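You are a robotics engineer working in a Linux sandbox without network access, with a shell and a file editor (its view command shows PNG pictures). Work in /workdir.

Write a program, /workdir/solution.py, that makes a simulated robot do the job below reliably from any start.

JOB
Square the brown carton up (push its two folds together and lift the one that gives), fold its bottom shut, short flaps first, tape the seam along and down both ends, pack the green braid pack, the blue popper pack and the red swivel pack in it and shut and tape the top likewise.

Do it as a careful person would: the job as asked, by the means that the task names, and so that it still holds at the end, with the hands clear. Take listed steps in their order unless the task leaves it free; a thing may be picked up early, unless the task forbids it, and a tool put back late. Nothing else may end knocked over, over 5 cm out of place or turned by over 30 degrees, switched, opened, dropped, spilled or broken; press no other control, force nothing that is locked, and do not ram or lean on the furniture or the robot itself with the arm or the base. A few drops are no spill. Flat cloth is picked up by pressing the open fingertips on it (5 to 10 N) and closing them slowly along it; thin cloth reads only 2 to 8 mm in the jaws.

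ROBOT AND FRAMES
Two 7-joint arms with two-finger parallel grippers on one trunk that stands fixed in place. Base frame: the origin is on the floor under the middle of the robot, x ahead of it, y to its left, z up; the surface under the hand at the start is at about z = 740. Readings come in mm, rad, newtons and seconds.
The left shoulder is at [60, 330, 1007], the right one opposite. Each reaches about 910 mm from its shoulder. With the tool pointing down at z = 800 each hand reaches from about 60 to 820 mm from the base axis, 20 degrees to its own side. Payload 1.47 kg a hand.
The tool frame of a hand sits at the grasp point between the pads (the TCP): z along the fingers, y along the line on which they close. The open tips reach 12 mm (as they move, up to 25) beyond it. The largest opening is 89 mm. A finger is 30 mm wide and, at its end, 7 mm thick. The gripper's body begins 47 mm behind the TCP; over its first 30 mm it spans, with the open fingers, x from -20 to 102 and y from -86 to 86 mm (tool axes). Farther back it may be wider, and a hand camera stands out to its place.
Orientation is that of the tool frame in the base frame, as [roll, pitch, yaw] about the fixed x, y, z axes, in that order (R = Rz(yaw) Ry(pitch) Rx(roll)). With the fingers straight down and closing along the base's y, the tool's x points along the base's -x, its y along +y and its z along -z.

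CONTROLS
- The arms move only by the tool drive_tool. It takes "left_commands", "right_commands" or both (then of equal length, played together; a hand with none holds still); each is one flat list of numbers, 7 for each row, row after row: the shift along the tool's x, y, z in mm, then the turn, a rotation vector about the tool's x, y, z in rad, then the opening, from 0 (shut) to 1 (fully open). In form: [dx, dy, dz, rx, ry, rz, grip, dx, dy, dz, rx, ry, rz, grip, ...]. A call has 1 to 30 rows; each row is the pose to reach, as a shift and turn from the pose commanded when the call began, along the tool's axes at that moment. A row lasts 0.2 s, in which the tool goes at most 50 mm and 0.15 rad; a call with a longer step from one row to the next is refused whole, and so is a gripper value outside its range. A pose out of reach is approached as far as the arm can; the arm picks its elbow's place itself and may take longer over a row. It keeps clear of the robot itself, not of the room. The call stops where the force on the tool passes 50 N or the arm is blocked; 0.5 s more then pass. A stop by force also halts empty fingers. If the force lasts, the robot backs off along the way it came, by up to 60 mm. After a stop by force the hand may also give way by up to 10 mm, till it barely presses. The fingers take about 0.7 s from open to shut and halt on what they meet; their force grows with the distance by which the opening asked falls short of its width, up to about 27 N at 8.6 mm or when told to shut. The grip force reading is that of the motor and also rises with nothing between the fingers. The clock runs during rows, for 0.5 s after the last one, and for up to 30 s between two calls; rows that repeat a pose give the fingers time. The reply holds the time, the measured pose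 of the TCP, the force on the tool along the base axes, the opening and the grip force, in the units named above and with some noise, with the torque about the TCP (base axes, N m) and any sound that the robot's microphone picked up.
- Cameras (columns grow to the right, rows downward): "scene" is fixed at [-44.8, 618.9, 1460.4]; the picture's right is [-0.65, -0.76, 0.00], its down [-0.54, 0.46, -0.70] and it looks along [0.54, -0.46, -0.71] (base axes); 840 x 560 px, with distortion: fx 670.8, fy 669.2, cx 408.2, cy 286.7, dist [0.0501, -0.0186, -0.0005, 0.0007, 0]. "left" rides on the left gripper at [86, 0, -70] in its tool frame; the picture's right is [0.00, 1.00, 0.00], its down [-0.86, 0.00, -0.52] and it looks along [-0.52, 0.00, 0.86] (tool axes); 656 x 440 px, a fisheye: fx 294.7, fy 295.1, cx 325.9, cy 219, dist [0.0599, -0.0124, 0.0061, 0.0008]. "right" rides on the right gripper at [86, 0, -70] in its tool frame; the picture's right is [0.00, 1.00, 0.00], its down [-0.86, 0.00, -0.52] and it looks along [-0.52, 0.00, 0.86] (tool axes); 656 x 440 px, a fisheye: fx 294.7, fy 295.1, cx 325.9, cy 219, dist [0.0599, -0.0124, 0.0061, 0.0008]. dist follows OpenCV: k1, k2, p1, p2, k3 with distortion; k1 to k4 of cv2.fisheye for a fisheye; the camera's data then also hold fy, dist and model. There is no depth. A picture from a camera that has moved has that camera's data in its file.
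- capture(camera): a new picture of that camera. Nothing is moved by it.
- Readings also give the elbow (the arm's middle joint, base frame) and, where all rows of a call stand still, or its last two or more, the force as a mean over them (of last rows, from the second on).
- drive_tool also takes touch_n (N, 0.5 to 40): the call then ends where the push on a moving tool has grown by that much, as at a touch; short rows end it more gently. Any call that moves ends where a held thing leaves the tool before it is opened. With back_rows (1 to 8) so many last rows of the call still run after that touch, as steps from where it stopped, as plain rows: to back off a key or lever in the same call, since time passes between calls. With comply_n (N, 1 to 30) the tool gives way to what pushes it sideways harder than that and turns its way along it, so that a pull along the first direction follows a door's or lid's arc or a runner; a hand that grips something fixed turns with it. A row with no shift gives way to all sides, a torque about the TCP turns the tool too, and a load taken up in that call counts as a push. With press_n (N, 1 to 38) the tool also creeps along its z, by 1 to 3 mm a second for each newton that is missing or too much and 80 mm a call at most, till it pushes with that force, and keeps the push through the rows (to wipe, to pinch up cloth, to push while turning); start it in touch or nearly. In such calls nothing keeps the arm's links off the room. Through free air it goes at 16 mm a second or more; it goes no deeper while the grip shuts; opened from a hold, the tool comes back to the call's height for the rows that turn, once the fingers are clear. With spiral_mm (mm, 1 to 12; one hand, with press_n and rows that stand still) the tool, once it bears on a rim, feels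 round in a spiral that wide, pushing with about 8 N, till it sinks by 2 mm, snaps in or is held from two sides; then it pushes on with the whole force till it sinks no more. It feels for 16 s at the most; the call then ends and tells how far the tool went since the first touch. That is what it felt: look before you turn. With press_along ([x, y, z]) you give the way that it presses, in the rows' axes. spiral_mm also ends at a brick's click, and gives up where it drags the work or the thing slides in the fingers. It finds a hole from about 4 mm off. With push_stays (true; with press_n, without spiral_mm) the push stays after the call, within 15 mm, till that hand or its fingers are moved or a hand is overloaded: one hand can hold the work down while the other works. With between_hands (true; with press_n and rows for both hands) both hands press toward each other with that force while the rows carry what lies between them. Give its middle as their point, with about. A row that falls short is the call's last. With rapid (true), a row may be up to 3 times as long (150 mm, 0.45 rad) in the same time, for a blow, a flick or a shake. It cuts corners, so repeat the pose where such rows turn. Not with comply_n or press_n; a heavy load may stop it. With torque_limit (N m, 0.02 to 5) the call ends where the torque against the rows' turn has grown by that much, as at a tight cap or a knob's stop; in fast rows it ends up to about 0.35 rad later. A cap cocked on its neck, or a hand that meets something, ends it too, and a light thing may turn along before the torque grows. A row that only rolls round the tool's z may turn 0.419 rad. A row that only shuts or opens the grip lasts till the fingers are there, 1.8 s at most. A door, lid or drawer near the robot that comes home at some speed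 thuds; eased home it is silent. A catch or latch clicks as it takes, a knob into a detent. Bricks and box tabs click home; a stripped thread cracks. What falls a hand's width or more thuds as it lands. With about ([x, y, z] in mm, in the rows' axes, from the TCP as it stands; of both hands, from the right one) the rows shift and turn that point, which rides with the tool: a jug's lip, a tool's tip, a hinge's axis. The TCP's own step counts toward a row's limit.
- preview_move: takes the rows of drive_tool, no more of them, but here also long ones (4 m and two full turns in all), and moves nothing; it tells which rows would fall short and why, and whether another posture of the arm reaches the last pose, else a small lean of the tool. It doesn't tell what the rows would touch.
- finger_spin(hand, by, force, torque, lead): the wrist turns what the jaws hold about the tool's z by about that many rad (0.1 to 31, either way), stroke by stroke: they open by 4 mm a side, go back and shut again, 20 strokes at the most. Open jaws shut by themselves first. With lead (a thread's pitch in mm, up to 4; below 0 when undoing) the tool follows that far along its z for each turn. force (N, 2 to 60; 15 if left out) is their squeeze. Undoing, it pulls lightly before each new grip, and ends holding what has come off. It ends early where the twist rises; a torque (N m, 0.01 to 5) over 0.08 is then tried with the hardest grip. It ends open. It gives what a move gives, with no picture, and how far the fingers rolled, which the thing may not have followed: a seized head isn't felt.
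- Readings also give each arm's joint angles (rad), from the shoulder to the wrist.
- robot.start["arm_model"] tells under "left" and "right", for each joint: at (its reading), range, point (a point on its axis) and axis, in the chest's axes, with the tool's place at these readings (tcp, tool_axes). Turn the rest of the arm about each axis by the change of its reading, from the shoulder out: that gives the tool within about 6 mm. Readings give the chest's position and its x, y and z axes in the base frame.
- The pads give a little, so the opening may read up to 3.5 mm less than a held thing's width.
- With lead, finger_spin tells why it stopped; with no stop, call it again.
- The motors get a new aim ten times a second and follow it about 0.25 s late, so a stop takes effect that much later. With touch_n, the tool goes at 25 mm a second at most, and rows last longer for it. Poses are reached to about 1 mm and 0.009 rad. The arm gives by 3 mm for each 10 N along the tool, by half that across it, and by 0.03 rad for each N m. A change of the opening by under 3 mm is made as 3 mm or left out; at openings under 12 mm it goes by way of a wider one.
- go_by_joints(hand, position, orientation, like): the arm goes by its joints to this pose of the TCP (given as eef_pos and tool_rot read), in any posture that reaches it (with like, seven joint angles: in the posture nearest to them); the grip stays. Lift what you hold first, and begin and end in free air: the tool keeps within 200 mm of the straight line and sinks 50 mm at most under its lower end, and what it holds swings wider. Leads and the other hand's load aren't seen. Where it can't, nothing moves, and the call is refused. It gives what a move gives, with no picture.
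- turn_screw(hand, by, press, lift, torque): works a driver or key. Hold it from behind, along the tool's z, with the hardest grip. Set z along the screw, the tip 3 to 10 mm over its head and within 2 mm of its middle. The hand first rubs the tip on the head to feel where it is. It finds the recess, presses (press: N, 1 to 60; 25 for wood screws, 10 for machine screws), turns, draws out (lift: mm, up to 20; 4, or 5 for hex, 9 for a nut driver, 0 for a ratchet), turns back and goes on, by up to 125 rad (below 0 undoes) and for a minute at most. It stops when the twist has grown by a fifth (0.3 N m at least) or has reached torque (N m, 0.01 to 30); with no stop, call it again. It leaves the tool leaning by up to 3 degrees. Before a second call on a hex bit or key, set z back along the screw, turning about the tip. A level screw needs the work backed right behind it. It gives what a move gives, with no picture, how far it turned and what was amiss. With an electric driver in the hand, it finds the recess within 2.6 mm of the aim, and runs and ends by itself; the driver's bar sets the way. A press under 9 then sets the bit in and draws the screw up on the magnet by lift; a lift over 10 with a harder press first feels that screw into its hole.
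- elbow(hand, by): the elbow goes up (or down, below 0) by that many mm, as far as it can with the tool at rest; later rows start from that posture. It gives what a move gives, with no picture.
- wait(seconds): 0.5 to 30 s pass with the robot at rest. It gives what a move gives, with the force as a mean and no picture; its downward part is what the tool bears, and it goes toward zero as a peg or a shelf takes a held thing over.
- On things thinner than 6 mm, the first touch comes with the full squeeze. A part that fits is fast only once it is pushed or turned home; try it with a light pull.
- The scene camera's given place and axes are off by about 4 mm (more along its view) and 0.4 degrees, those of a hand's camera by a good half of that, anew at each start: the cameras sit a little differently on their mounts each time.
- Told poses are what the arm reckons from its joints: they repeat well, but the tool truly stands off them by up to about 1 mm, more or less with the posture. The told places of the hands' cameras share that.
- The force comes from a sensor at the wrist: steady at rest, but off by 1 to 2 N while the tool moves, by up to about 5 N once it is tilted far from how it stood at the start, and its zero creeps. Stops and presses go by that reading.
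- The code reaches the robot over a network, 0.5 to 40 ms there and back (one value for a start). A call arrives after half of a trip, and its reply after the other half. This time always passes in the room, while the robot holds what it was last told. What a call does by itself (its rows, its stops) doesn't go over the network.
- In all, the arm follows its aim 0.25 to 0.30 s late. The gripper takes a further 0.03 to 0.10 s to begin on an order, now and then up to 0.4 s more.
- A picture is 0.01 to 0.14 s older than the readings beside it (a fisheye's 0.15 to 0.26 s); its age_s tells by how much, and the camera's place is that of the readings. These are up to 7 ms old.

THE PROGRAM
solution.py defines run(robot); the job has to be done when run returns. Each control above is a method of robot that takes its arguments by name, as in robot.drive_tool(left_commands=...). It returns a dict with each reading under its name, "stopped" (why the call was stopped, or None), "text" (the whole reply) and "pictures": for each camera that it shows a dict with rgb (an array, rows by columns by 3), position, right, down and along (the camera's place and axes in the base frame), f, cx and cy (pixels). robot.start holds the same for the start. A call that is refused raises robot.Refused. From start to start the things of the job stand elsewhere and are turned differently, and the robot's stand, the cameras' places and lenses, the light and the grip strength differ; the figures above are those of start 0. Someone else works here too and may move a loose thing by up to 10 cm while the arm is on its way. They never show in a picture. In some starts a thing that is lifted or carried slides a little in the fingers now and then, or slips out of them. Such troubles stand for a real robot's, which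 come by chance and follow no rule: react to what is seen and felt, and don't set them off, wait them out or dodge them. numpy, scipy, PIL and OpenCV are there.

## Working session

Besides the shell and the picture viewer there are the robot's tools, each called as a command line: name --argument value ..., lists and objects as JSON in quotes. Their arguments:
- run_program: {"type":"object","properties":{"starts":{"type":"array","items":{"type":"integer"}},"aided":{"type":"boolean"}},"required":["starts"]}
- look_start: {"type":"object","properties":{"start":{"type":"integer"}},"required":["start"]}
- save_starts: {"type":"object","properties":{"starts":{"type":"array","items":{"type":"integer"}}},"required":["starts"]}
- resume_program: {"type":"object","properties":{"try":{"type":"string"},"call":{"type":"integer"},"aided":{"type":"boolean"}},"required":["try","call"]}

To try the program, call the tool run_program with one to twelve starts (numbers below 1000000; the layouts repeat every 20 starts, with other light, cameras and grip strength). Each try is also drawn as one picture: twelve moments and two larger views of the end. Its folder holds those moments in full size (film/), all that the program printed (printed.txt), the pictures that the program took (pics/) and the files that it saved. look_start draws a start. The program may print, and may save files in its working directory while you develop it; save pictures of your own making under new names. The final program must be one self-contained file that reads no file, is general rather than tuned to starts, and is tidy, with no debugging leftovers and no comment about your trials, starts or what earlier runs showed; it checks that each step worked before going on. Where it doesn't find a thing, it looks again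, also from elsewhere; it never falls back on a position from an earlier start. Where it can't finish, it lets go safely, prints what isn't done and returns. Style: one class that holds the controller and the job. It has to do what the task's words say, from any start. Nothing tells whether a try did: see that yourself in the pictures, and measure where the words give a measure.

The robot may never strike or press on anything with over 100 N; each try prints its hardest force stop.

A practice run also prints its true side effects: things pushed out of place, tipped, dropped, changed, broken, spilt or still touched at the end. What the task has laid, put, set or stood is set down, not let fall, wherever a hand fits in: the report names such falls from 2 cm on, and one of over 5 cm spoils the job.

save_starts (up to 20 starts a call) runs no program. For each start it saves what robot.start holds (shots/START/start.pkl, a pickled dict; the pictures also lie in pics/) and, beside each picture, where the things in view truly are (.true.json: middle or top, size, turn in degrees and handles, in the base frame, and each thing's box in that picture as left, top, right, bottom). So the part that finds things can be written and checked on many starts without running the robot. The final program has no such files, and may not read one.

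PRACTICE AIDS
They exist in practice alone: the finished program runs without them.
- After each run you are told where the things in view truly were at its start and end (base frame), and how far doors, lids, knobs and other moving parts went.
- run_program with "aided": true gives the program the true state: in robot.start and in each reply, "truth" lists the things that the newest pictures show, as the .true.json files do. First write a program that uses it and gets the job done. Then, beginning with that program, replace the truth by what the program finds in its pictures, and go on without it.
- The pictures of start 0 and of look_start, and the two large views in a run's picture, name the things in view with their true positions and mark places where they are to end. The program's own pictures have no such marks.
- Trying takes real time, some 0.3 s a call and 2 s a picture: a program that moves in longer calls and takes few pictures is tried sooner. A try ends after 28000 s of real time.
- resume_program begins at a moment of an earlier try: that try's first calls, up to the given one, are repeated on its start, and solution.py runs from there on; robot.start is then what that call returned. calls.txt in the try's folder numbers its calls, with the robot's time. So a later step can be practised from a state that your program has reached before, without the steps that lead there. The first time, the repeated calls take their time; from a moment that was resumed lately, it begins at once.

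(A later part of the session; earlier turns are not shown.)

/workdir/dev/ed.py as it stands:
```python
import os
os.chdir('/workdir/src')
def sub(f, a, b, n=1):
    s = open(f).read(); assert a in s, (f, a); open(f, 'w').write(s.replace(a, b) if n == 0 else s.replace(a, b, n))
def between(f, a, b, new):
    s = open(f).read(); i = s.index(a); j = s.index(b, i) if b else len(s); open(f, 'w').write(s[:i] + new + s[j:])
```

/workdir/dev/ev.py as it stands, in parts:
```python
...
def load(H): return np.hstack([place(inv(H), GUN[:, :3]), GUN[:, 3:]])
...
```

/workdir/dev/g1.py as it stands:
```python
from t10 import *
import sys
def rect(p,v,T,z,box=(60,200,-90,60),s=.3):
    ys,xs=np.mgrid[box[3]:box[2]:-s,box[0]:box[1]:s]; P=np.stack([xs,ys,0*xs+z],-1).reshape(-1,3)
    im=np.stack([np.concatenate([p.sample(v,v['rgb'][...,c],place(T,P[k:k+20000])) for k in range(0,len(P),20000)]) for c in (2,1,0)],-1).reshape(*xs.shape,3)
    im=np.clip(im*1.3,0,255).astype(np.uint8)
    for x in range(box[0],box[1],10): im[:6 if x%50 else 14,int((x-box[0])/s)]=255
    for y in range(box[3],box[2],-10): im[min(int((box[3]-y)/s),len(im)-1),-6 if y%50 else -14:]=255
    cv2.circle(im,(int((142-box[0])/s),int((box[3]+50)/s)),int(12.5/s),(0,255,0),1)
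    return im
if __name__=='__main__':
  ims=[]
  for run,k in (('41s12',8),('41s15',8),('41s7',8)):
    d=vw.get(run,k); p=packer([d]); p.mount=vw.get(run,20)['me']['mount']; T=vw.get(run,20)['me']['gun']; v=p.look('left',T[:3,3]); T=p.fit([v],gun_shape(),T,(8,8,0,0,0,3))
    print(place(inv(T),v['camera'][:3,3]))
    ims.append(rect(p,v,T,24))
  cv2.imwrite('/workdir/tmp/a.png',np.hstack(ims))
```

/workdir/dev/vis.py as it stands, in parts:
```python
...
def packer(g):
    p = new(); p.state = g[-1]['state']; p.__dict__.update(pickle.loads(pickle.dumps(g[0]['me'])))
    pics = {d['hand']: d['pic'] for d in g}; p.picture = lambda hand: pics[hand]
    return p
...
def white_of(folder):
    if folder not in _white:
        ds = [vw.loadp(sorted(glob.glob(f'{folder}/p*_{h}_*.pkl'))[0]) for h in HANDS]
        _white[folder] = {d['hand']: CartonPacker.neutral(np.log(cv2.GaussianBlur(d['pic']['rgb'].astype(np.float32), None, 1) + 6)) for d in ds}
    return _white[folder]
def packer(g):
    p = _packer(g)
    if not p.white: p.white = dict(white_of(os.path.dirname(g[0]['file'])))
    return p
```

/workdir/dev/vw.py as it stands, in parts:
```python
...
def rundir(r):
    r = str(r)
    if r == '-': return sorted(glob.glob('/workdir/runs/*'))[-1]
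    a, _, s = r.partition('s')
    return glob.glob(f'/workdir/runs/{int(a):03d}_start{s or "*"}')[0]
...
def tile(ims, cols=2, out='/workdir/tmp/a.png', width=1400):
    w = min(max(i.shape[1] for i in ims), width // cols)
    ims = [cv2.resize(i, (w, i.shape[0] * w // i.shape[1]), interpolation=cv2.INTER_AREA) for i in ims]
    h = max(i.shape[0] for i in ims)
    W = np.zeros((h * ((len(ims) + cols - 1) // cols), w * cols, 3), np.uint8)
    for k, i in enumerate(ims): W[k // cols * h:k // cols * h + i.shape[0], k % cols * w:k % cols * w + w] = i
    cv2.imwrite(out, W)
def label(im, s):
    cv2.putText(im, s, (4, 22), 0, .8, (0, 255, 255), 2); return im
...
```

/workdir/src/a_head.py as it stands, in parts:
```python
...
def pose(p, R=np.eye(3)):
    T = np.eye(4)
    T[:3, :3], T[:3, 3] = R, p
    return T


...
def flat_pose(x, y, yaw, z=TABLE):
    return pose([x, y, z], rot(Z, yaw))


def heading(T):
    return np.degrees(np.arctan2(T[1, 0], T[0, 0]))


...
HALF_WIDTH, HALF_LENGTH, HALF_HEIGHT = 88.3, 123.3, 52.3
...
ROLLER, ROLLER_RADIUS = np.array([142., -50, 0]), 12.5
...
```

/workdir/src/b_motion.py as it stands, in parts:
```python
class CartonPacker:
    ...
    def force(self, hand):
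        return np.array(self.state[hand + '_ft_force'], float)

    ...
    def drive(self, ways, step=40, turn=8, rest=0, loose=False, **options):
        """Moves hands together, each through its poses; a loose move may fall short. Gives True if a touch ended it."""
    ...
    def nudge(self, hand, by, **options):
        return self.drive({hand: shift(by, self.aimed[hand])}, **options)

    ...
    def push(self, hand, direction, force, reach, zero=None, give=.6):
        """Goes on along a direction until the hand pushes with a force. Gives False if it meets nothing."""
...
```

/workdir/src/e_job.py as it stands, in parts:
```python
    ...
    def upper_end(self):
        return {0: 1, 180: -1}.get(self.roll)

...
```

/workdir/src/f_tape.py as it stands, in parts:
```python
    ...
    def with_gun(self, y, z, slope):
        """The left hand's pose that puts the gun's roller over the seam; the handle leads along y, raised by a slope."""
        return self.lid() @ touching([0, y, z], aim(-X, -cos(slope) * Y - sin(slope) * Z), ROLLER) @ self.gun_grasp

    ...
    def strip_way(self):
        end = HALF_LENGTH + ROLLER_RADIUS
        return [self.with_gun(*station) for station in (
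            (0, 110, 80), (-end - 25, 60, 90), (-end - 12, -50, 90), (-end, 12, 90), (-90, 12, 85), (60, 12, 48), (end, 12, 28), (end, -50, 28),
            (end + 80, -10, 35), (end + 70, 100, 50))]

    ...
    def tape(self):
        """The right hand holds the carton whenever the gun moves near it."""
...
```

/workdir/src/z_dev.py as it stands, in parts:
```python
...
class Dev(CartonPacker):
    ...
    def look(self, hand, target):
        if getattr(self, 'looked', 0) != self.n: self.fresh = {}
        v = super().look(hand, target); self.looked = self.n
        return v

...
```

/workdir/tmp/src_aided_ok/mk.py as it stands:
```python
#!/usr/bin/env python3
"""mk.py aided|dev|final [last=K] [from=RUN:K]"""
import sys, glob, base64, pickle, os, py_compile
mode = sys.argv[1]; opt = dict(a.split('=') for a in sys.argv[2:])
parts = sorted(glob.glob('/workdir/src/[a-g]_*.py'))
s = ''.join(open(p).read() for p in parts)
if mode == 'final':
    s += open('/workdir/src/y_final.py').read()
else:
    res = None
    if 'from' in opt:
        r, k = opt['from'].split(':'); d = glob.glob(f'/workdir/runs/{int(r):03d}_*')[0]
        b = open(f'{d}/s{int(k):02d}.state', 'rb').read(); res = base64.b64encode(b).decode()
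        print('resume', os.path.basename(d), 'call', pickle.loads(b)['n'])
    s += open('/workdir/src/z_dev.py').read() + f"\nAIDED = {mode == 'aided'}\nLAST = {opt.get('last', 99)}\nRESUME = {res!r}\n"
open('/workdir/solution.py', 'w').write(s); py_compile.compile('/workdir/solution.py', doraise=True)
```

View /workdir/tmp/a.png

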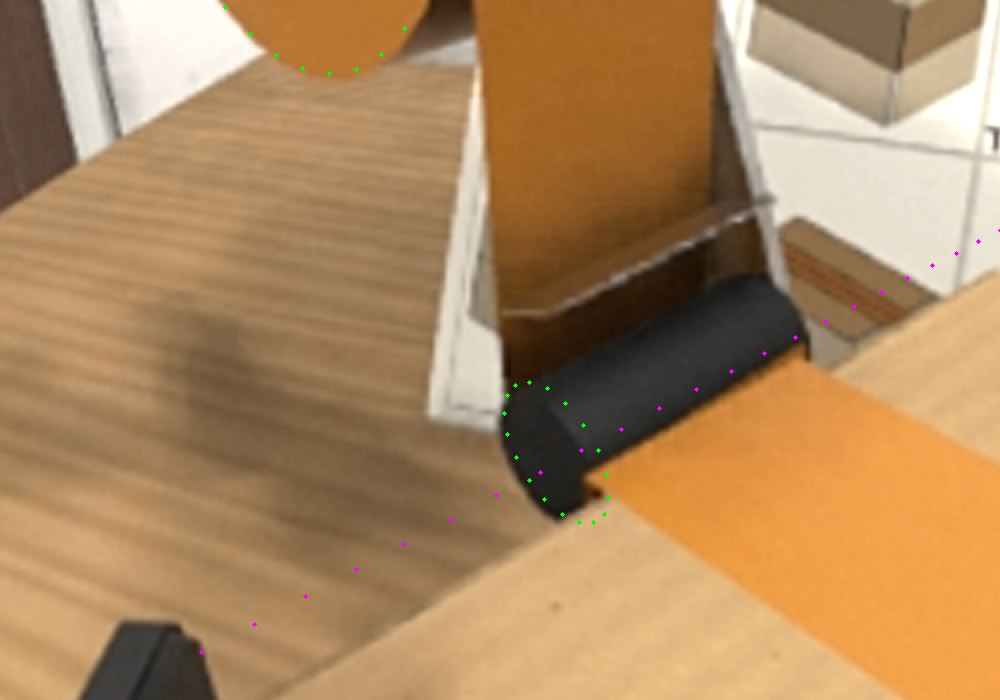

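```bash
cd /workdir/dev; cat > e18.py <<'E'
from ed import *
between('f_tape.py', "        self.drive({'left': [self.with_gun(end - 3,", "        self.nudge('left', 25 * seam", """        self.drive({'left': [self.with_gun(end - 3, ROLLER_RADIUS - bite, 28), self.with_gun(end + 8, 2, 28),
                             self.with_gun(end + 8, -20, 28)]}, step=4, rest=1)     # pressed higher up, it would catch on the wall's rim
        zero = self.force('left')
        for _ in range(2):
            if not self.push('left', -seam, 5.5, 30, zero, give=1.6):
                raise RuntimeError('the roller did not meet the other end wall')
            self.nudge('left', -16 * Z, step=4)
""")
E
python3 e18.py; cat > x1.py <<'E'
def run(robot):
    self = Dev(robot); self.white = {h: np.array(w) for h, w in WHITE.items()}; self.step = 'taping the bottom'
    way, seam, end, bite = self.strip_way(), self.box[:3, 1], HALF_LENGTH + ROLLER_RADIUS, 6
    self.drive({'left': [self.with_gun(end - 3, ROLLER_RADIUS - bite, 28), self.with_gun(end + 8, 2, 28), self.with_gun(end + 8, -20, 28)]}, step=4, rest=1)
    zero = self.force('left')
    for _ in range(2):
        if not self.push('left', -seam, 5.5, 30, zero, give=1.6):
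            raise RuntimeError('the roller did not meet the other end wall')
        self.nudge('left', -16 * Z, step=4)
    self.nudge('left', 25 * seam, step=5)
    self.taped.append(self.upper_end())
    self.drive({'left': way[-2:]}, step=15, loose=True)
    self.tape()
E
python3 -c "
from vis import *
print('WHITE =', {h: w.tolist() for h, w in white_of(vw.rundir('41s14')).items()})" >> x1.py; cd ../src;  ./mk.py dev pic=41s14:39 call=270 exp=../dev/x1.py
```

```text
resume 041_start14 call 270
```

resume_program --try "041_start14" --call 270 --aided true

```text
start 14: the program ran to its end; ended at 508 s after 34 calls; force stops 0; side effects: none; picture: runs/045_start14/film.png
truly, at the start (base frame, mm): brown carton middle [615.0, 285.0, 742.0], turned -90.0 degrees; green braid pack middle [609.0, -109.0, 769.0], turned -8.0 degrees; brown carton inside top [570.0, 285.0, 828.0], turned -90.0 degrees; blue popper pack middle [597.0, -198.0, 770.0], turned -8.0 degrees; red swivel pack middle [585.0, -287.0, 767.0], turned -8.0 degrees; brown carton front bottom flap middle [521.0, 285.0, 742.0], turned to 0.0 degrees (shut 90.0, open 0.0); brown carton left bottom flap middle [525.0, 320.0, 749.0], turned to 0.0 degrees (shut 90.0, open 0.0); brown carton back bottom flap middle [521.0, 115.0, 752.0], turned to 0.0 degrees (shut 90.0, open 0.0); brown carton left wall middle [615.0, 320.0, 749.0], turned to 2.0 degrees (shut 90.0, open 0.0); brown carton right bottom flap middle [525.0, 80.0, 745.0], turned to -0.0 degrees (shut 90.0, open 0.0); brown carton back wall middle [615.0, 115.0, 752.0], turned to 178.0 degrees (shut 90.0, open 0.0); order board middle [597.0, -198.0, 747.0], turned -8.0 degrees; brown carton left top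 flap middle [705.0, 320.0, 749.0], turned to 0.0 degrees (shut 90.0, open 0.0); brown carton front top flap middle [709.0, 285.0, 742.0], turned to 0.0 degrees (shut 90.0, open 0.0); brown carton back top flap middle [709.0, 115.0, 752.0], turned to 0.0 degrees (shut 90.0, open 0.0); red tape gun middle [625.0, 550.0, 769.0], turned 10.0 degrees
truly, at the end (base frame, mm): brown carton middle [471.0, 165.0, 876.0], turned -120.0 degrees; green braid pack middle [609.0, -109.0, 769.0], turned -8.0 degrees; brown carton inside top [547.0, 122.0, 921.0], turned -120.0 degrees; blue popper pack middle [597.0, -198.0, 770.0], turned -8.0 degrees; red swivel pack middle [585.0, -287.0, 767.0], turned -8.0 degrees; brown carton right bottom flap middle [508.0, 53.0, 923.0], turned to 90.0 degrees (shut 90.0, open 0.0); brown carton left bottom flap middle [586.0, 190.0, 923.0], turned to 90.0 degrees (shut 90.0, open 0.0); brown carton right wall middle [486.0, 16.0, 876.0], turned to 89.9 degrees (shut 90.0, open 0.0); brown carton front bottom flap middle [509.0, 143.0, 927.0], turned to 90.2 degrees (shut 90.0, open 0.0); brown carton left wall middle [607.0, 227.0, 876.0], turned to 89.9 degrees (shut 90.0, open 0.0); brown carton back bottom flap middle [584.0, 100.0, 927.0], turned to 90.3 degrees (shut 90.0, open 0.0); brown carton right top flap middle [486.0, 16.0, 787.0], turned to -0.1 degrees (shut 90.0, open 0.0); brown carton back wall middle [622.0, 78.0, 876.0], turned to 90.1 degrees (shut 90.0, open 0.0); brown carton left top flap middle [607.0, 227.0, 787.0], turned to 0.0 degrees (shut 90.0, open 0.0); brown carton front top flap middle [471.0, 165.0, 783.0], turned to -0.0 degrees (shut 90.0, open 0.0); red tape gun middle [626.0, 551.0, 769.0], turned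 9.0 degrees
truly, parts that move: brown carton front bottom flap turns from 90 (shut) to 0 (open) degrees: 0 at the start, -2.6 to 90.3 on the way, 90.2 at the end; brown carton left bottom flap turns from 90 (shut) to 0 (open) degrees: 0 at the start, 0 to 124 on the way, 90 at the end; brown carton back bottom flap turns from 90 (shut) to 0 (open) degrees: 0 at the start, 0 to 90.3 on the way, 90.3 at the end; brown carton left wall turns from 90 (shut) to 0 (open) degrees: 2 at the start, 2 to 135 on the way, 89.9 at the end; brown carton right bottom flap turns from 90 (shut) to 0 (open) degrees: -0 at the start, -0.1 to 121.4 on the way, 90 at the end; brown carton back wall turns from 90 (shut) to 0 (open) degrees: 178 at the start, 45 to 178 on the way, 90.1 at the end; brown carton left top flap turns from 90 (shut) to 0 (open) degrees: 0 at the start, 0 to 0 on the way, 0 at the end; brown carton front top flap turns from 90 (shut) to 0 (open) degrees: 0 at the start, -0.3 to 3.9 on the way, -0 at the end
```

```bash
cd /workdir/dev; head -12 ../runs/045_start14/log.txt | cut -c1-150; tail -n 2 ../runs/045_start14/log.txt; OMP_NUM_THREADS=1 python3 ends.py 45s14 41s14
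```

```text
271 460s dr _run_module_:203 L[670, 392, 1028] f[-0.7, 0.1, -4.0] o22 R[571, 29, 954] f[-2.8, -3.3, 19.2] o60 <w90 90,90,90,90 [471, 165, 876] -30/90>
272 462s dr _run_module_/push:302 L[665, 384, 1028] f[-0.4, 0.6, -4.3] o22 R[571, 29, 954] f[-2.8, -3.6, 19.5] o60  heard: rip | stopped in row 7 (lef
273 463s dr _run_module_/push:309 L[664, 384, 1030] f[2.5, 4.7, -2.3] o22 R[571, 29, 954] f[-2.8, -3.7, 19.3] o60  
274 464s dr _run_module_:203 L[664, 383, 1014] f[2.3, 5.4, -1.9] o22 R[571, 29, 954] f[-2.6, -3.6, 19.4] o60  
275 466s dr _run_module_:203 L[663, 383, 998] f[2.3, 4.8, -2.6] o22 R[571, 29, 954] f[-2.6, -3.9, 19.4] o60  heard: rip
276 467s dr _run_module_:203 L[675, 400, 996] f[-0.5, 0.2, -4.7] o22 R[571, 29, 954] f[-2.6, -3.6, 19.3] o60  
277 471s dr _run_module_:203 L[674, 397, 1198] f[-0.2, -0.1, -3.7] o22 R[571, 29, 954] f[-2.6, -3.6, 19.2] o60  heard: snap
   route left 0 6 [-35, 21, 12, 72, 54, 84, 140] [-85, -18, 60, 128, 57, 28, -55] 0.0s
286 481s dr travel/travel:339 L[580, 525, 1053] f[-0.4, 0.7, -3.2] o22 R[571, 29, 954] f[-2.4, -3.5, 19.4] o60  
   gun in hand [-2.2, -2.2, -25.9] -0.2 err [-1.1, 2.4, 1.4] pitch 1.8 roller z -3.2
288 485s dr tape/put_back:396 L[581, 526, 812] f[0.0, 0.5, -3.5] o22 R[571, 29, 954] f[-2.6, -3.6, 19.2] o60  
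289 487s dr put_back/push:302 L[580, 526, 797] f[-0.4, 0.1, -2.3] o22 R[571, 29, 954] f[-2.2, -3.6, 18.9] o60  stopped in row 8 (left hand): touch
   watch [546, 122] -29.8 w90 [90, 90, 90, 90] sup 0.180 err 0.1 0.5 0.0 0.2 
   tape [0.69, 0.72, 0.68, 0.73, 0.67, 0.72, 0.65, 0.73, 0.66, 0.74, 0.36, 0.63] True
```

View /workdir/tmp/a.png

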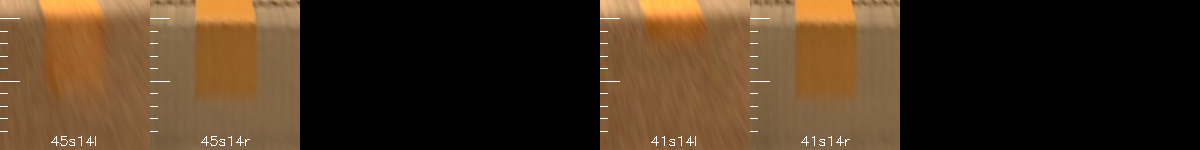

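```bash
cd /workdir/runs; grep -h "tape \[" 03[5-9]*/log.txt 04*/log.txt | awk '{print}' | python3 -c "
import sys,re
for l in sys.stdin:
    v=eval(re.search(r'\[.*\]',l).group())
    if len(v)==12: print('lid %.2f ends %.2f %.2f'%(min(max(v[k:k+2]) for k in range(0,10,2)),*v[10:]),end=' | ')
    else: print('tack %.2f'%sorted(v)[1],end=' | ')
"
```

```text
tack 0.60 | tack -0.01 | tack -0.03 | tack 0.72 | tack 0.31 | tack 0.72 | tack -0.01 | tack -0.01 | tack -0.01 | tack 0.73 | lid 0.65 ends 0.52 0.63 | tack 0.00 | tack 0.79 | lid 0.73 ends 0.55 0.74 | tack -0.01 | tack 0.78 | lid 0.73 ends 0.56 0.68 | tack -0.01 | tack 0.77 | lid 0.68 ends 0.43 0.66 | tack -0.01 | tack 0.76 | lid 0.67 ends 0.49 0.62 | tack -0.01 | tack 0.73 | lid 0.69 ends 0.52 0.70 | tack -0.00 | tack 0.73 | lid 0.70 ends 0.63 0.66 | tack -0.01 | tack 0.77 | lid 0.73 ends 0.39 0.67 | tack -0.01 | tack 0.71 | lid 0.71 ends 0.59 0.61 | tack -0.01 | tack 0.76 | lid 0.72 ends 0.14 0.63 | tack -0.01 | tack 0.78 | lid 0.71 ends 0.49 0.62 | tack -0.01 | tack 0.77 | lid 0.71 ends 0.51 0.62 | tack -0.01 | tack 0.73 | lid 0.71 ends 0.46 0.59 | tack -0.01 | tack 0.73 | lid 0.68 ends 0.51 0.61 | tack -0.01 | tack 0.65 | lid 0.70 ends 0.34 0.48 | tack -0.03 | tack 0.60 | lid 0.66 ends 0.45 0.53 | lid 0.72 ends 0.36 0.63 | 
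```

```bash
cd /workdir/runs; for r in 037_start14 038_start14 040_start0 041_start0 041_start14; do echo "## $r"; grep -E "FAILED|left the tool|gun in hand|pack in hand|thud" $r/log.txt | cut -c1-170 | sed 's/err.*//' | head -16; done; ls -d 0[0-3]*_start{0,14}
```

```text
## 037_start14
95 147s dr turn_to/carry:1006 L[568, 304, 881] f[0.4, -0.2, -0.8] o49 R[568, -2, 881] f[-0.3, -1.1, -0.5] o49 <w88 0,0,0,0 [476, 152, 876] 1/90> stopped in row 5 (right h
FAILED turning it for the tape the left arm finds no way
   gun in hand [1.1, -1.4, -1.1] -1.0 
227 377s dr travel/travel:335 L[697, 403, 1236] f[-0.7, 0.1, 0.3] o0 <w92 89,89,52,50 [321, 36, 840] 19/69> heard: thud | stopped in row 23 (left hand): the held thing le
FAILED taping the bottom a move was stopped: stopped in row 23 (left hand): the held thing left the tool; the commanded pose is now the measured one
228 379s wa recover/back_off:414 L[697, 403, 1236] f[-0.3, 0.1, 0.2] o0 R[440, -10, 1145] f[1.0, -0.8, -0.8] o89 <w92 89,89,52,50 [489, 106, 19] -15/20> heard: thud, thud
FAILED taping the bottom the tape gun is not found
## 038_start14
   gun in hand [1.3, -1.6, -1.6] -2.0 
231 372s go swing/swing:346 L[696, 397, 1213] f[0.1, 0.4, 0.1] o0 <w90 87,88,52,48 [397, 95, 872] -9/88> heard: thud | stopped (left hand): the held thing left the tool; 
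FAILED taping the bottom a move was stopped: stopped (left hand): the held thing left the tool; the commanded pose is now the measured one
## 040_start0
216 339s dr turn_to/carry:1012 L[520, 344, 884] f[-0.4, 0.1, 0.6] o48 R[368, 80, 884] f[-0.3, -0.6, 0.1] o49 <w89 88,88,52,50 [369, 256, 876] -29/90> stopped in row 4 (ri
   gun in hand [2.2, -2.6, -7.6] 3.3 
   gun in hand [1.8, -0.2, -9.9] 3.1 
260 413s dr tack/let_up:1209 R[408, 151, 961] f[-0.4, -0.2, 0.1] o58  stopped in row 5 (right hand): the held thing left the tool; the commanded pose is now the measured 
   gun in hand [1.2, -1.5, -7.8] 4.1 
302 499s go swing/swing:348 L[450, 568, 1039] f[-1.2, 0.3, 0.0] o0 R[469, 118, 954] f[-1.9, -5.8, 22.0] o60 <w90 90,90,90,90 [366, 253, 876] -28/90> heard: thud | stopped
FAILED taping the bottom a move was stopped: stopped (left hand): the held thing left the tool; the commanded pose is now the measured one
305 503s dr recover/back_off:424 L[444, 566, 1053] f[-0.8, 0.3, -0.1] o0 R[471, 114, 956] f[0.1, -0.2, -0.7] o68  stopped in row 6 (right hand): the held thing left the t
FAILED packing the green pack the green pack is not found
FAILED packing the green pack the green pack is not found
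   pack in hand [-0.3, 0.4, 14.8] tilt 10
   pack in hand [0.1, 0.4, 16.3] tilt 10
539 841s dr travel/travel:337 R[499, -53, 1006] f[0.0, 0.1, -0.7] o42  heard: thud |  | stopped in row 5 (right hand): the held thing left the tool; the commanded pose is
FAILED packing the red pack a move was stopped: stopped in row 5 (right hand): the held thing left the tool; the commanded pose is now the measured one
## 041_start0
216 341s dr turn_to/carry:1023 L[522, 344, 884] f[-0.5, 0.0, 0.1] o48 R[368, 79, 884] f[-0.4, -0.3, -0.2] o49 <w89 88,88,53,50 [369, 255, 876] -29/90> stopped in row 4 (r
   gun in hand [-14.9, 0.6, -10.4] 8.0 
   gun in hand [-1.3, -2.1, -24.9] 17.2 
260 411s dr tack/let_up:1220 R[406, 150, 962] f[0.0, -0.5, -0.1] o58  stopped in row 5 (right hand): the held thing left the tool; the commanded pose is now the measured 
   gun in hand [0.5, -1.5, -29.4] 15.6 
   gun in hand [0.2, -2.5, -28.7] 15.4 
315 511s dr tape/let_up:1220 R[468, 116, 960] f[-0.1, -0.1, -0.5] o58 <w89 90,90,90,90 [364, 251, 876] -27/90> stopped in row 5 (right hand): the held thing left the tool
FAILED standing it upright a move was stopped: stopped in row 4 (right hand): the arm was blocked (arm near the robot's body); the commanded pose is now the measured one
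408 642s dr turn_to/carry:1023 L[451, 362, 814] f[-0.8, 0.1, 0.7] o49 R[450, 62, 816] f[-0.2, -0.4, -1.2] o49 <w89 90,90,90,90 [533, 213, 792] 0/90> stopped in row 3 (rig
   pack in hand [-0.1, 0.4, 14.0] tilt 10
   pack in hand [-0.5, -0.6, 15.3] tilt 10
   pack in hand [1.1, 0.4, 9.5] tilt 6
   gun in hand [2.1, -2.3, -3.6] 3.7 
   gun in hand [1.5, -0.4, -3.0] 4.1 
646 1047s dr tack/let_up:1220 R[407, 152, 877] f[-0.7, -0.8, -0.1] o58  stopped in row 5 (right hand): the held thing left the tool; the commanded pose is now the measure
   gun in hand [1.7, -1.0, -5.1] 3.7 
## 041_start14
96 149s dr turn_to/carry:1023 L[552, 271, 881] f[0.3, -0.6, -0.7] o49 R[553, -29, 882] f[-0.1, -1.1, -0.5] o49 <w90 0,0,0,0 [461, 122, 876] 0/90> stopped in row 5 (right 
   gun in hand [-9.0, -3.4, -10.3] 9.2 
   gun in hand [-2.8, -1.9, -22.6] 1.5 
240 397s dr tack/let_up:1220 R[508, 61, 961] f[0.0, -0.7, -0.7] o58  stopped in row 5 (right hand): the held thing left the tool; the commanded pose is now the measured o
   gun in hand [-2.0, -1.1, -26.8] -1.6 
   gun in hand [-3.3, -2.7, -26.0] 0.7 
294 494s dr tape/let_up:1220 R[569, 28, 959] f[-0.1, -0.8, -0.4] o58 <w90 90,90,90,90 [467, 161, 876] -29/90> stopped in row 5 (right hand): the held thing left the tool;
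   pack in hand [0.6, -0.3, 14.8] tilt 10
   pack in hand [2.1, -0.2, 16.8] tilt 10
   pack in hand [1.3, -0.5, 11.4] tilt 10
569 954s dr tape/take_gun:1170 L[577, 525, 1032] f[0.0, 0.4, 0.2] o0  heard: thud | stopped in row 12 (left hand): the held thing left the tool; the commanded pose is now
FAILED taping the top a move was stopped: stopped in row 12 (left hand): the held thing left the tool; the commanded pose is now the measured one
FAILED taping the top the tape gun is not found
FAILED taping the top the tape gun is not found
FAILED taping the top the tape gun is not found
021_start14
033_start0
034_start14
036_start14
037_start14
038_start14
039_start14
```

```bash
cd /workdir/dev; cat > g3.py <<'E'
from g1 import *
ims=[]
for k in (88,89,93,97):
    d=vw.get('41s14',k); t={t['name']:t for t in d['truth']}.get('red tape gun'); print(t)
    if not t: continue
    p=packer([d]); T=flat_pose(*t['centre'][:2],t['yaw'],t['centre'][2]); v=p.look('left',T[:3,3])
    ims.append(rect(p,v,T,29,(-170,180,-90,90),.5))
print(p.gun)
vw.tile(ims)
E
OMP_NUM_THREADS=1 python3 g3.py
```

```text
{'name': 'red tape gun', 'centre': [520.0, 477.0, 767.0], 'size': [307.0, 125.0, 58.0], 'yaw': 104.0, 'tilt': 176, 'foot_top_z': [727.0, 808.0], 'handles': [[527.0, 383.0, 761.0]]}
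None
{'name': 'red tape gun', 'centre': [520.0, 477.0, 767.0], 'size': [307.0, 125.0, 58.0], 'yaw': 104.0, 'tilt': 176, 'foot_top_z': [727.0, 808.0], 'handles': [[527.0, 383.0, 761.0]]}
None
[[ 9.89636014e-01 -1.43598606e-01  0.00000000e+00  6.26137369e+02]
 [ 1.43598606e-01  9.89636014e-01  0.00000000e+00  5.49700853e+02]
 [ 0.00000000e+00  0.00000000e+00  1.00000000e+00  7.69000000e+02]
 [ 0.00000000e+00  0.00000000e+00  0.00000000e+00  1.00000000e+00]]
```

View /workdir/tmp/a.png

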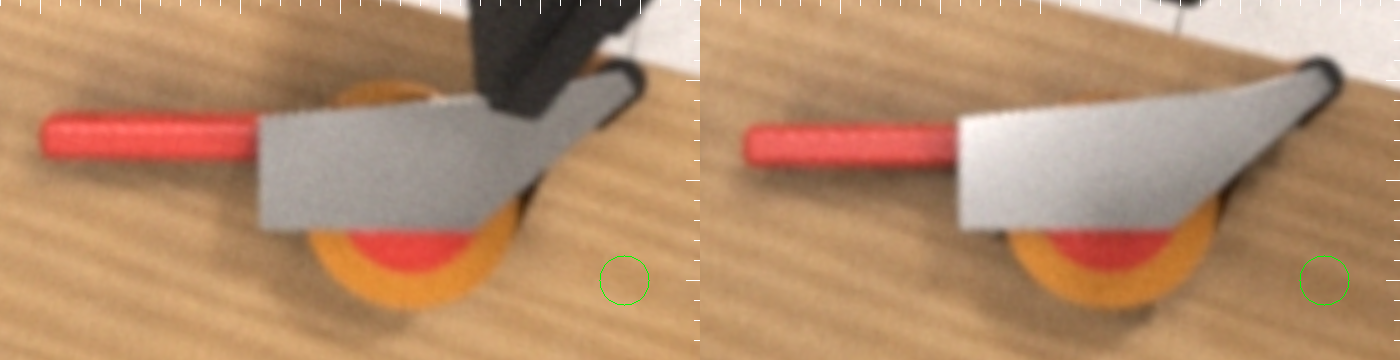

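```bash
cd /workdir/dev; cat > g4.py <<'E'
from g1 import *
ims=[]
for run in ('41s12','41s14','41s7','41s0','41s18','41s15'):
    d=vw.get(run,8); p=packer([d]); me=vw.get(run,9)['me']; v=p.look('left',np.array([500,300,740.]))
    ims.append(label:=vw.label(rect(p,v,pose([0,0,740.]),0,(100,1100,-100,1100),2.5),run)); print(run, me['box'][:2,3].round(), me['gun'][:2,3].round(), round(heading(me['gun'])), me['spot'].round())
vw.tile(ims,3,width=1200)
E
OMP_NUM_THREADS=1 python3 g4.py; python3 - <<'E'
import json,glob
for s in range(20):
    t={}
    for f in glob.glob(f'/workdir/shots/{s}/pics/*.true.json')+glob.glob(f'/workdir/shots/{s}/*.true.json'):
        j=json.load(open(f)); j=j if isinstance(j,list) else j.get('things',j)
        for x in j: t[x['name']]=x
    g=t.get('red tape gun'); l=t.get('carton leaflet'); c=t.get('brown carton')
    print(s, c and (c['centre'][:2],c['yaw']+90), g and (g['centre'][:2],g['yaw']), l and l['centre'][:2], end=' ;')
E
```

```text
41s12 [414. 129.] [427. 498.] 10 [394. 100.]
41s14 [618. 201.] [629. 550.] 10 [547. 121.]
41s7 [431. 156.] [466. 527.] 17 [411. 102.]
41s0 [465. 266.] [499. 598.] 16 [445. 212.]
41s18 [416. 198.] [426. 548.] 10 [396. 137.]
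41s15 [488.  62.] [526. 394.] 16 [450.  82.]
0 ([486.0, 350.0], -15.0) None [757.0, 180.0] ;1 ([496.0, 182.0], -6.0) None [792.0, 112.0] ;2 None None [743.0, 181.0] ;3 ([447.0, 178.0], -1.0) ([442.0, 426.0], 8.0) [688.0, 110.0] ;4 None None [760.0, 130.0] ;5 ([492.0, 158.0], -1.0) None None ;6 ([444.0, 245.0], 4.0) None [730.0, 167.0] ;7 None ([465.0, 526.0], 17.0) [762.0, 218.0] ;8 ([465.0, 285.0], 0.0) None [755.0, 200.0] ;9 ([499.0, 184.0], -12.0) None None ;10 ([482.0, 137.0], -26.0) ([504.0, 463.0], -10.0) None ;11 ([570.0, 332.0], 4.0) ([579.0, 576.0], 0.0) None ;12 ([417.0, 215.0], -4.0) None [705.0, 150.0] ;13 ([477.0, 196.0], 6.0) None [754.0, 83.0] ;14 ([615.0, 285.0], 0.0) ([625.0, 550.0], 10.0) None ;15 ([486.0, 145.0], 0.0) None None ;16 None ([575.0, 500.0], 10.0) None ;17 ([460.0, 193.0], 8.0) None None ;18 None None None ;19 ([482.0, 280.0], 13.0) None None ;
```

View /workdir/tmp/a.png

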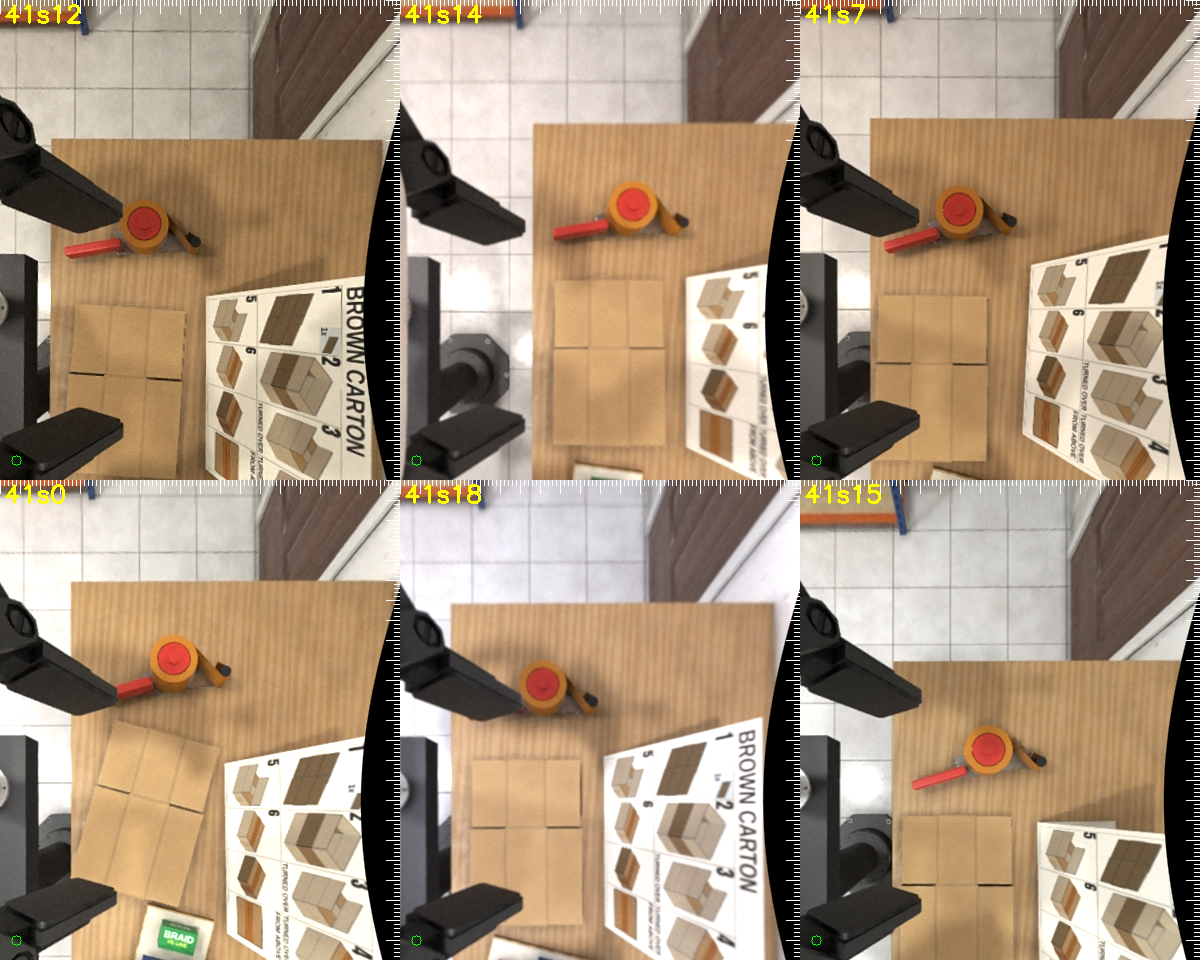

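```bash
cd /workdir/runs; grep -E "^moved" 0*/printed.txt | awk -F'[/:]' '{print $1, $3}' | uniq | awk '{printf "%s %s %s; ", $1,$3,$4}' | cut -c1-1500; echo; grep -E "seek (green|blue|red)|room|MOVED" 041_start15/log.txt | sed -n '1,40p' | cut -c1-90
```

```text
040_start0 green 304; 040_start10 red 75; 040_start10 red 24; 040_start12 gun 59; 040_start12 gun 58; 040_start12 gun 54; 040_start12 gun 53; 040_start12 gun 74; 040_start12 gun 73; 040_start12 gun 75; 040_start12 gun 57; 040_start12 gun 59; 040_start12 gun 58; 040_start12 gun 75; 040_start12 gun 74; 040_start12 gun 75; 040_start12 gun 58; 040_start12 gun 57; 040_start12 gun 75; 040_start12 gun 74; 040_start12 gun 57; 040_start12 gun 72; 040_start12 gun 75; 040_start12 gun 73; 040_start12 gun 56; 040_start12 gun 55; 040_start12 gun 72; 040_start12 gun 71; 041_start15 blue 33; 041_start15 red 21; 041_start15 red 23; 

   seek green pack 0 [510, -228, 754] 7 sup 0.399 err -0.6 -0.7 0.0 -0.6
   seek blue pack 0 [522, -317, 754] 8 sup 0.317 err -0.2 -0.8 0.0 -0.5
   seek red pack 0 [534, -406, 754] 8 sup 0.300 err -0.5 -0.9 0.0 -0.3
   seek green pack 0 [510, -227, 754] 8 sup 0.309 err -0.1 0.1 0.0 -0.4
   seek blue pack 0 [522, -316, 754] 7 sup 0.243 err 0.4 -0.2 0.0 -1.0
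   seek red pack 0 [533, -406, 754] 7 sup 0.240 err -0.7 -1.2 0.0 -1.3
   room 43
   seek green pack 0 [509, -228, 754] 8 sup 0.343 err -1.3 -0.4 0.0 -0.5
   seek blue pack 0 [521, -317, 754] 8 sup 0.254 err -1.2 -1.0 0.0 -0.3
   seek red pack 0 [533, -407, 754] 8 sup 0.224 err -1.4 -2.0 0.0 -0.0
   room 43
   seek blue pack 0 [521, -316, 754] 8 sup 0.358 err -1.0 0.2 0.0 -0.5
   seek red pack 0 [533, -405, 754] 7 sup 0.269 err -0.6 -0.2 0.0 -0.5
   room 45
   seek blue pack 0 [514, -346, 754] 7 sup 0.268 err -0.9 -0.2 0.0 -0.5
   seek red pack 0 [533, -406, 754] 8 sup 0.233 err -0.8 -0.5 0.0 -0.4
   room 15
   MOVED blue 33
   seek blue pack 0 [514, -345, 754] 7 sup 0.259 err -0.8 0.7 0.0 -0.4
   seek red pack 0 [533, -405, 754] 8 sup 0.289 err -0.9 -0.3 0.0 -0.3
   room 16
   seek blue pack 0 [514, -345, 754] 7 sup 0.286 err -1.0 0.1 0.0 -0.3
   seek red pack 0 [533, -405, 754] 7 sup 0.271 err -0.8 -0.4 0.0 -0.6
   room 17
   seek blue pack 0 [515, -345, 754] 7 sup 0.359 err 0.4 -0.1 0.0 -0.4
   seek red pack 0 [534, -405, 754] 8 sup 0.291 err 0.2 -0.2 0.0 -0.4
   room 16
   seek blue pack 0 [514, -345, 754] 6 sup 0.259 err -1.4 -0.1 0.0 -0.6
   seek red pack 0 [533, -406, 754] 7 sup 0.284 err -1.4 -0.4 0.0 -0.6
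   room 16
   seek blue pack 0 [514, -345, 754] 7 sup 0.263 err -0.6 0.1 0.0 -0.3
   seek red pack 0 [534, -405, 754] 8 sup 0.271 err -0.5 -0.3 0.0 -0.3
   room 17
   seek blue pack 0 [515, -345, 754] 7 sup 0.359 err -0.3 -0.0 0.0 -0.5
   seek red pack 0 [534, -406, 754] 8 sup 0.294 err -0.4 -0.5 0.0 -0.2
   room 16
   seek blue pack 0 [514, -345, 754] 6 sup 0.260 err -0.6 0.1 0.0 -0.5
   seek red pack 0 [533, -405, 754] 7 sup 0.286 err -0.9 -0.2 0.0 -0.5
   room 17
   seek blue pack 0 [514, -345, 754] 7 sup 0.257 err -1.0 0.5 0.0 -0.5
```

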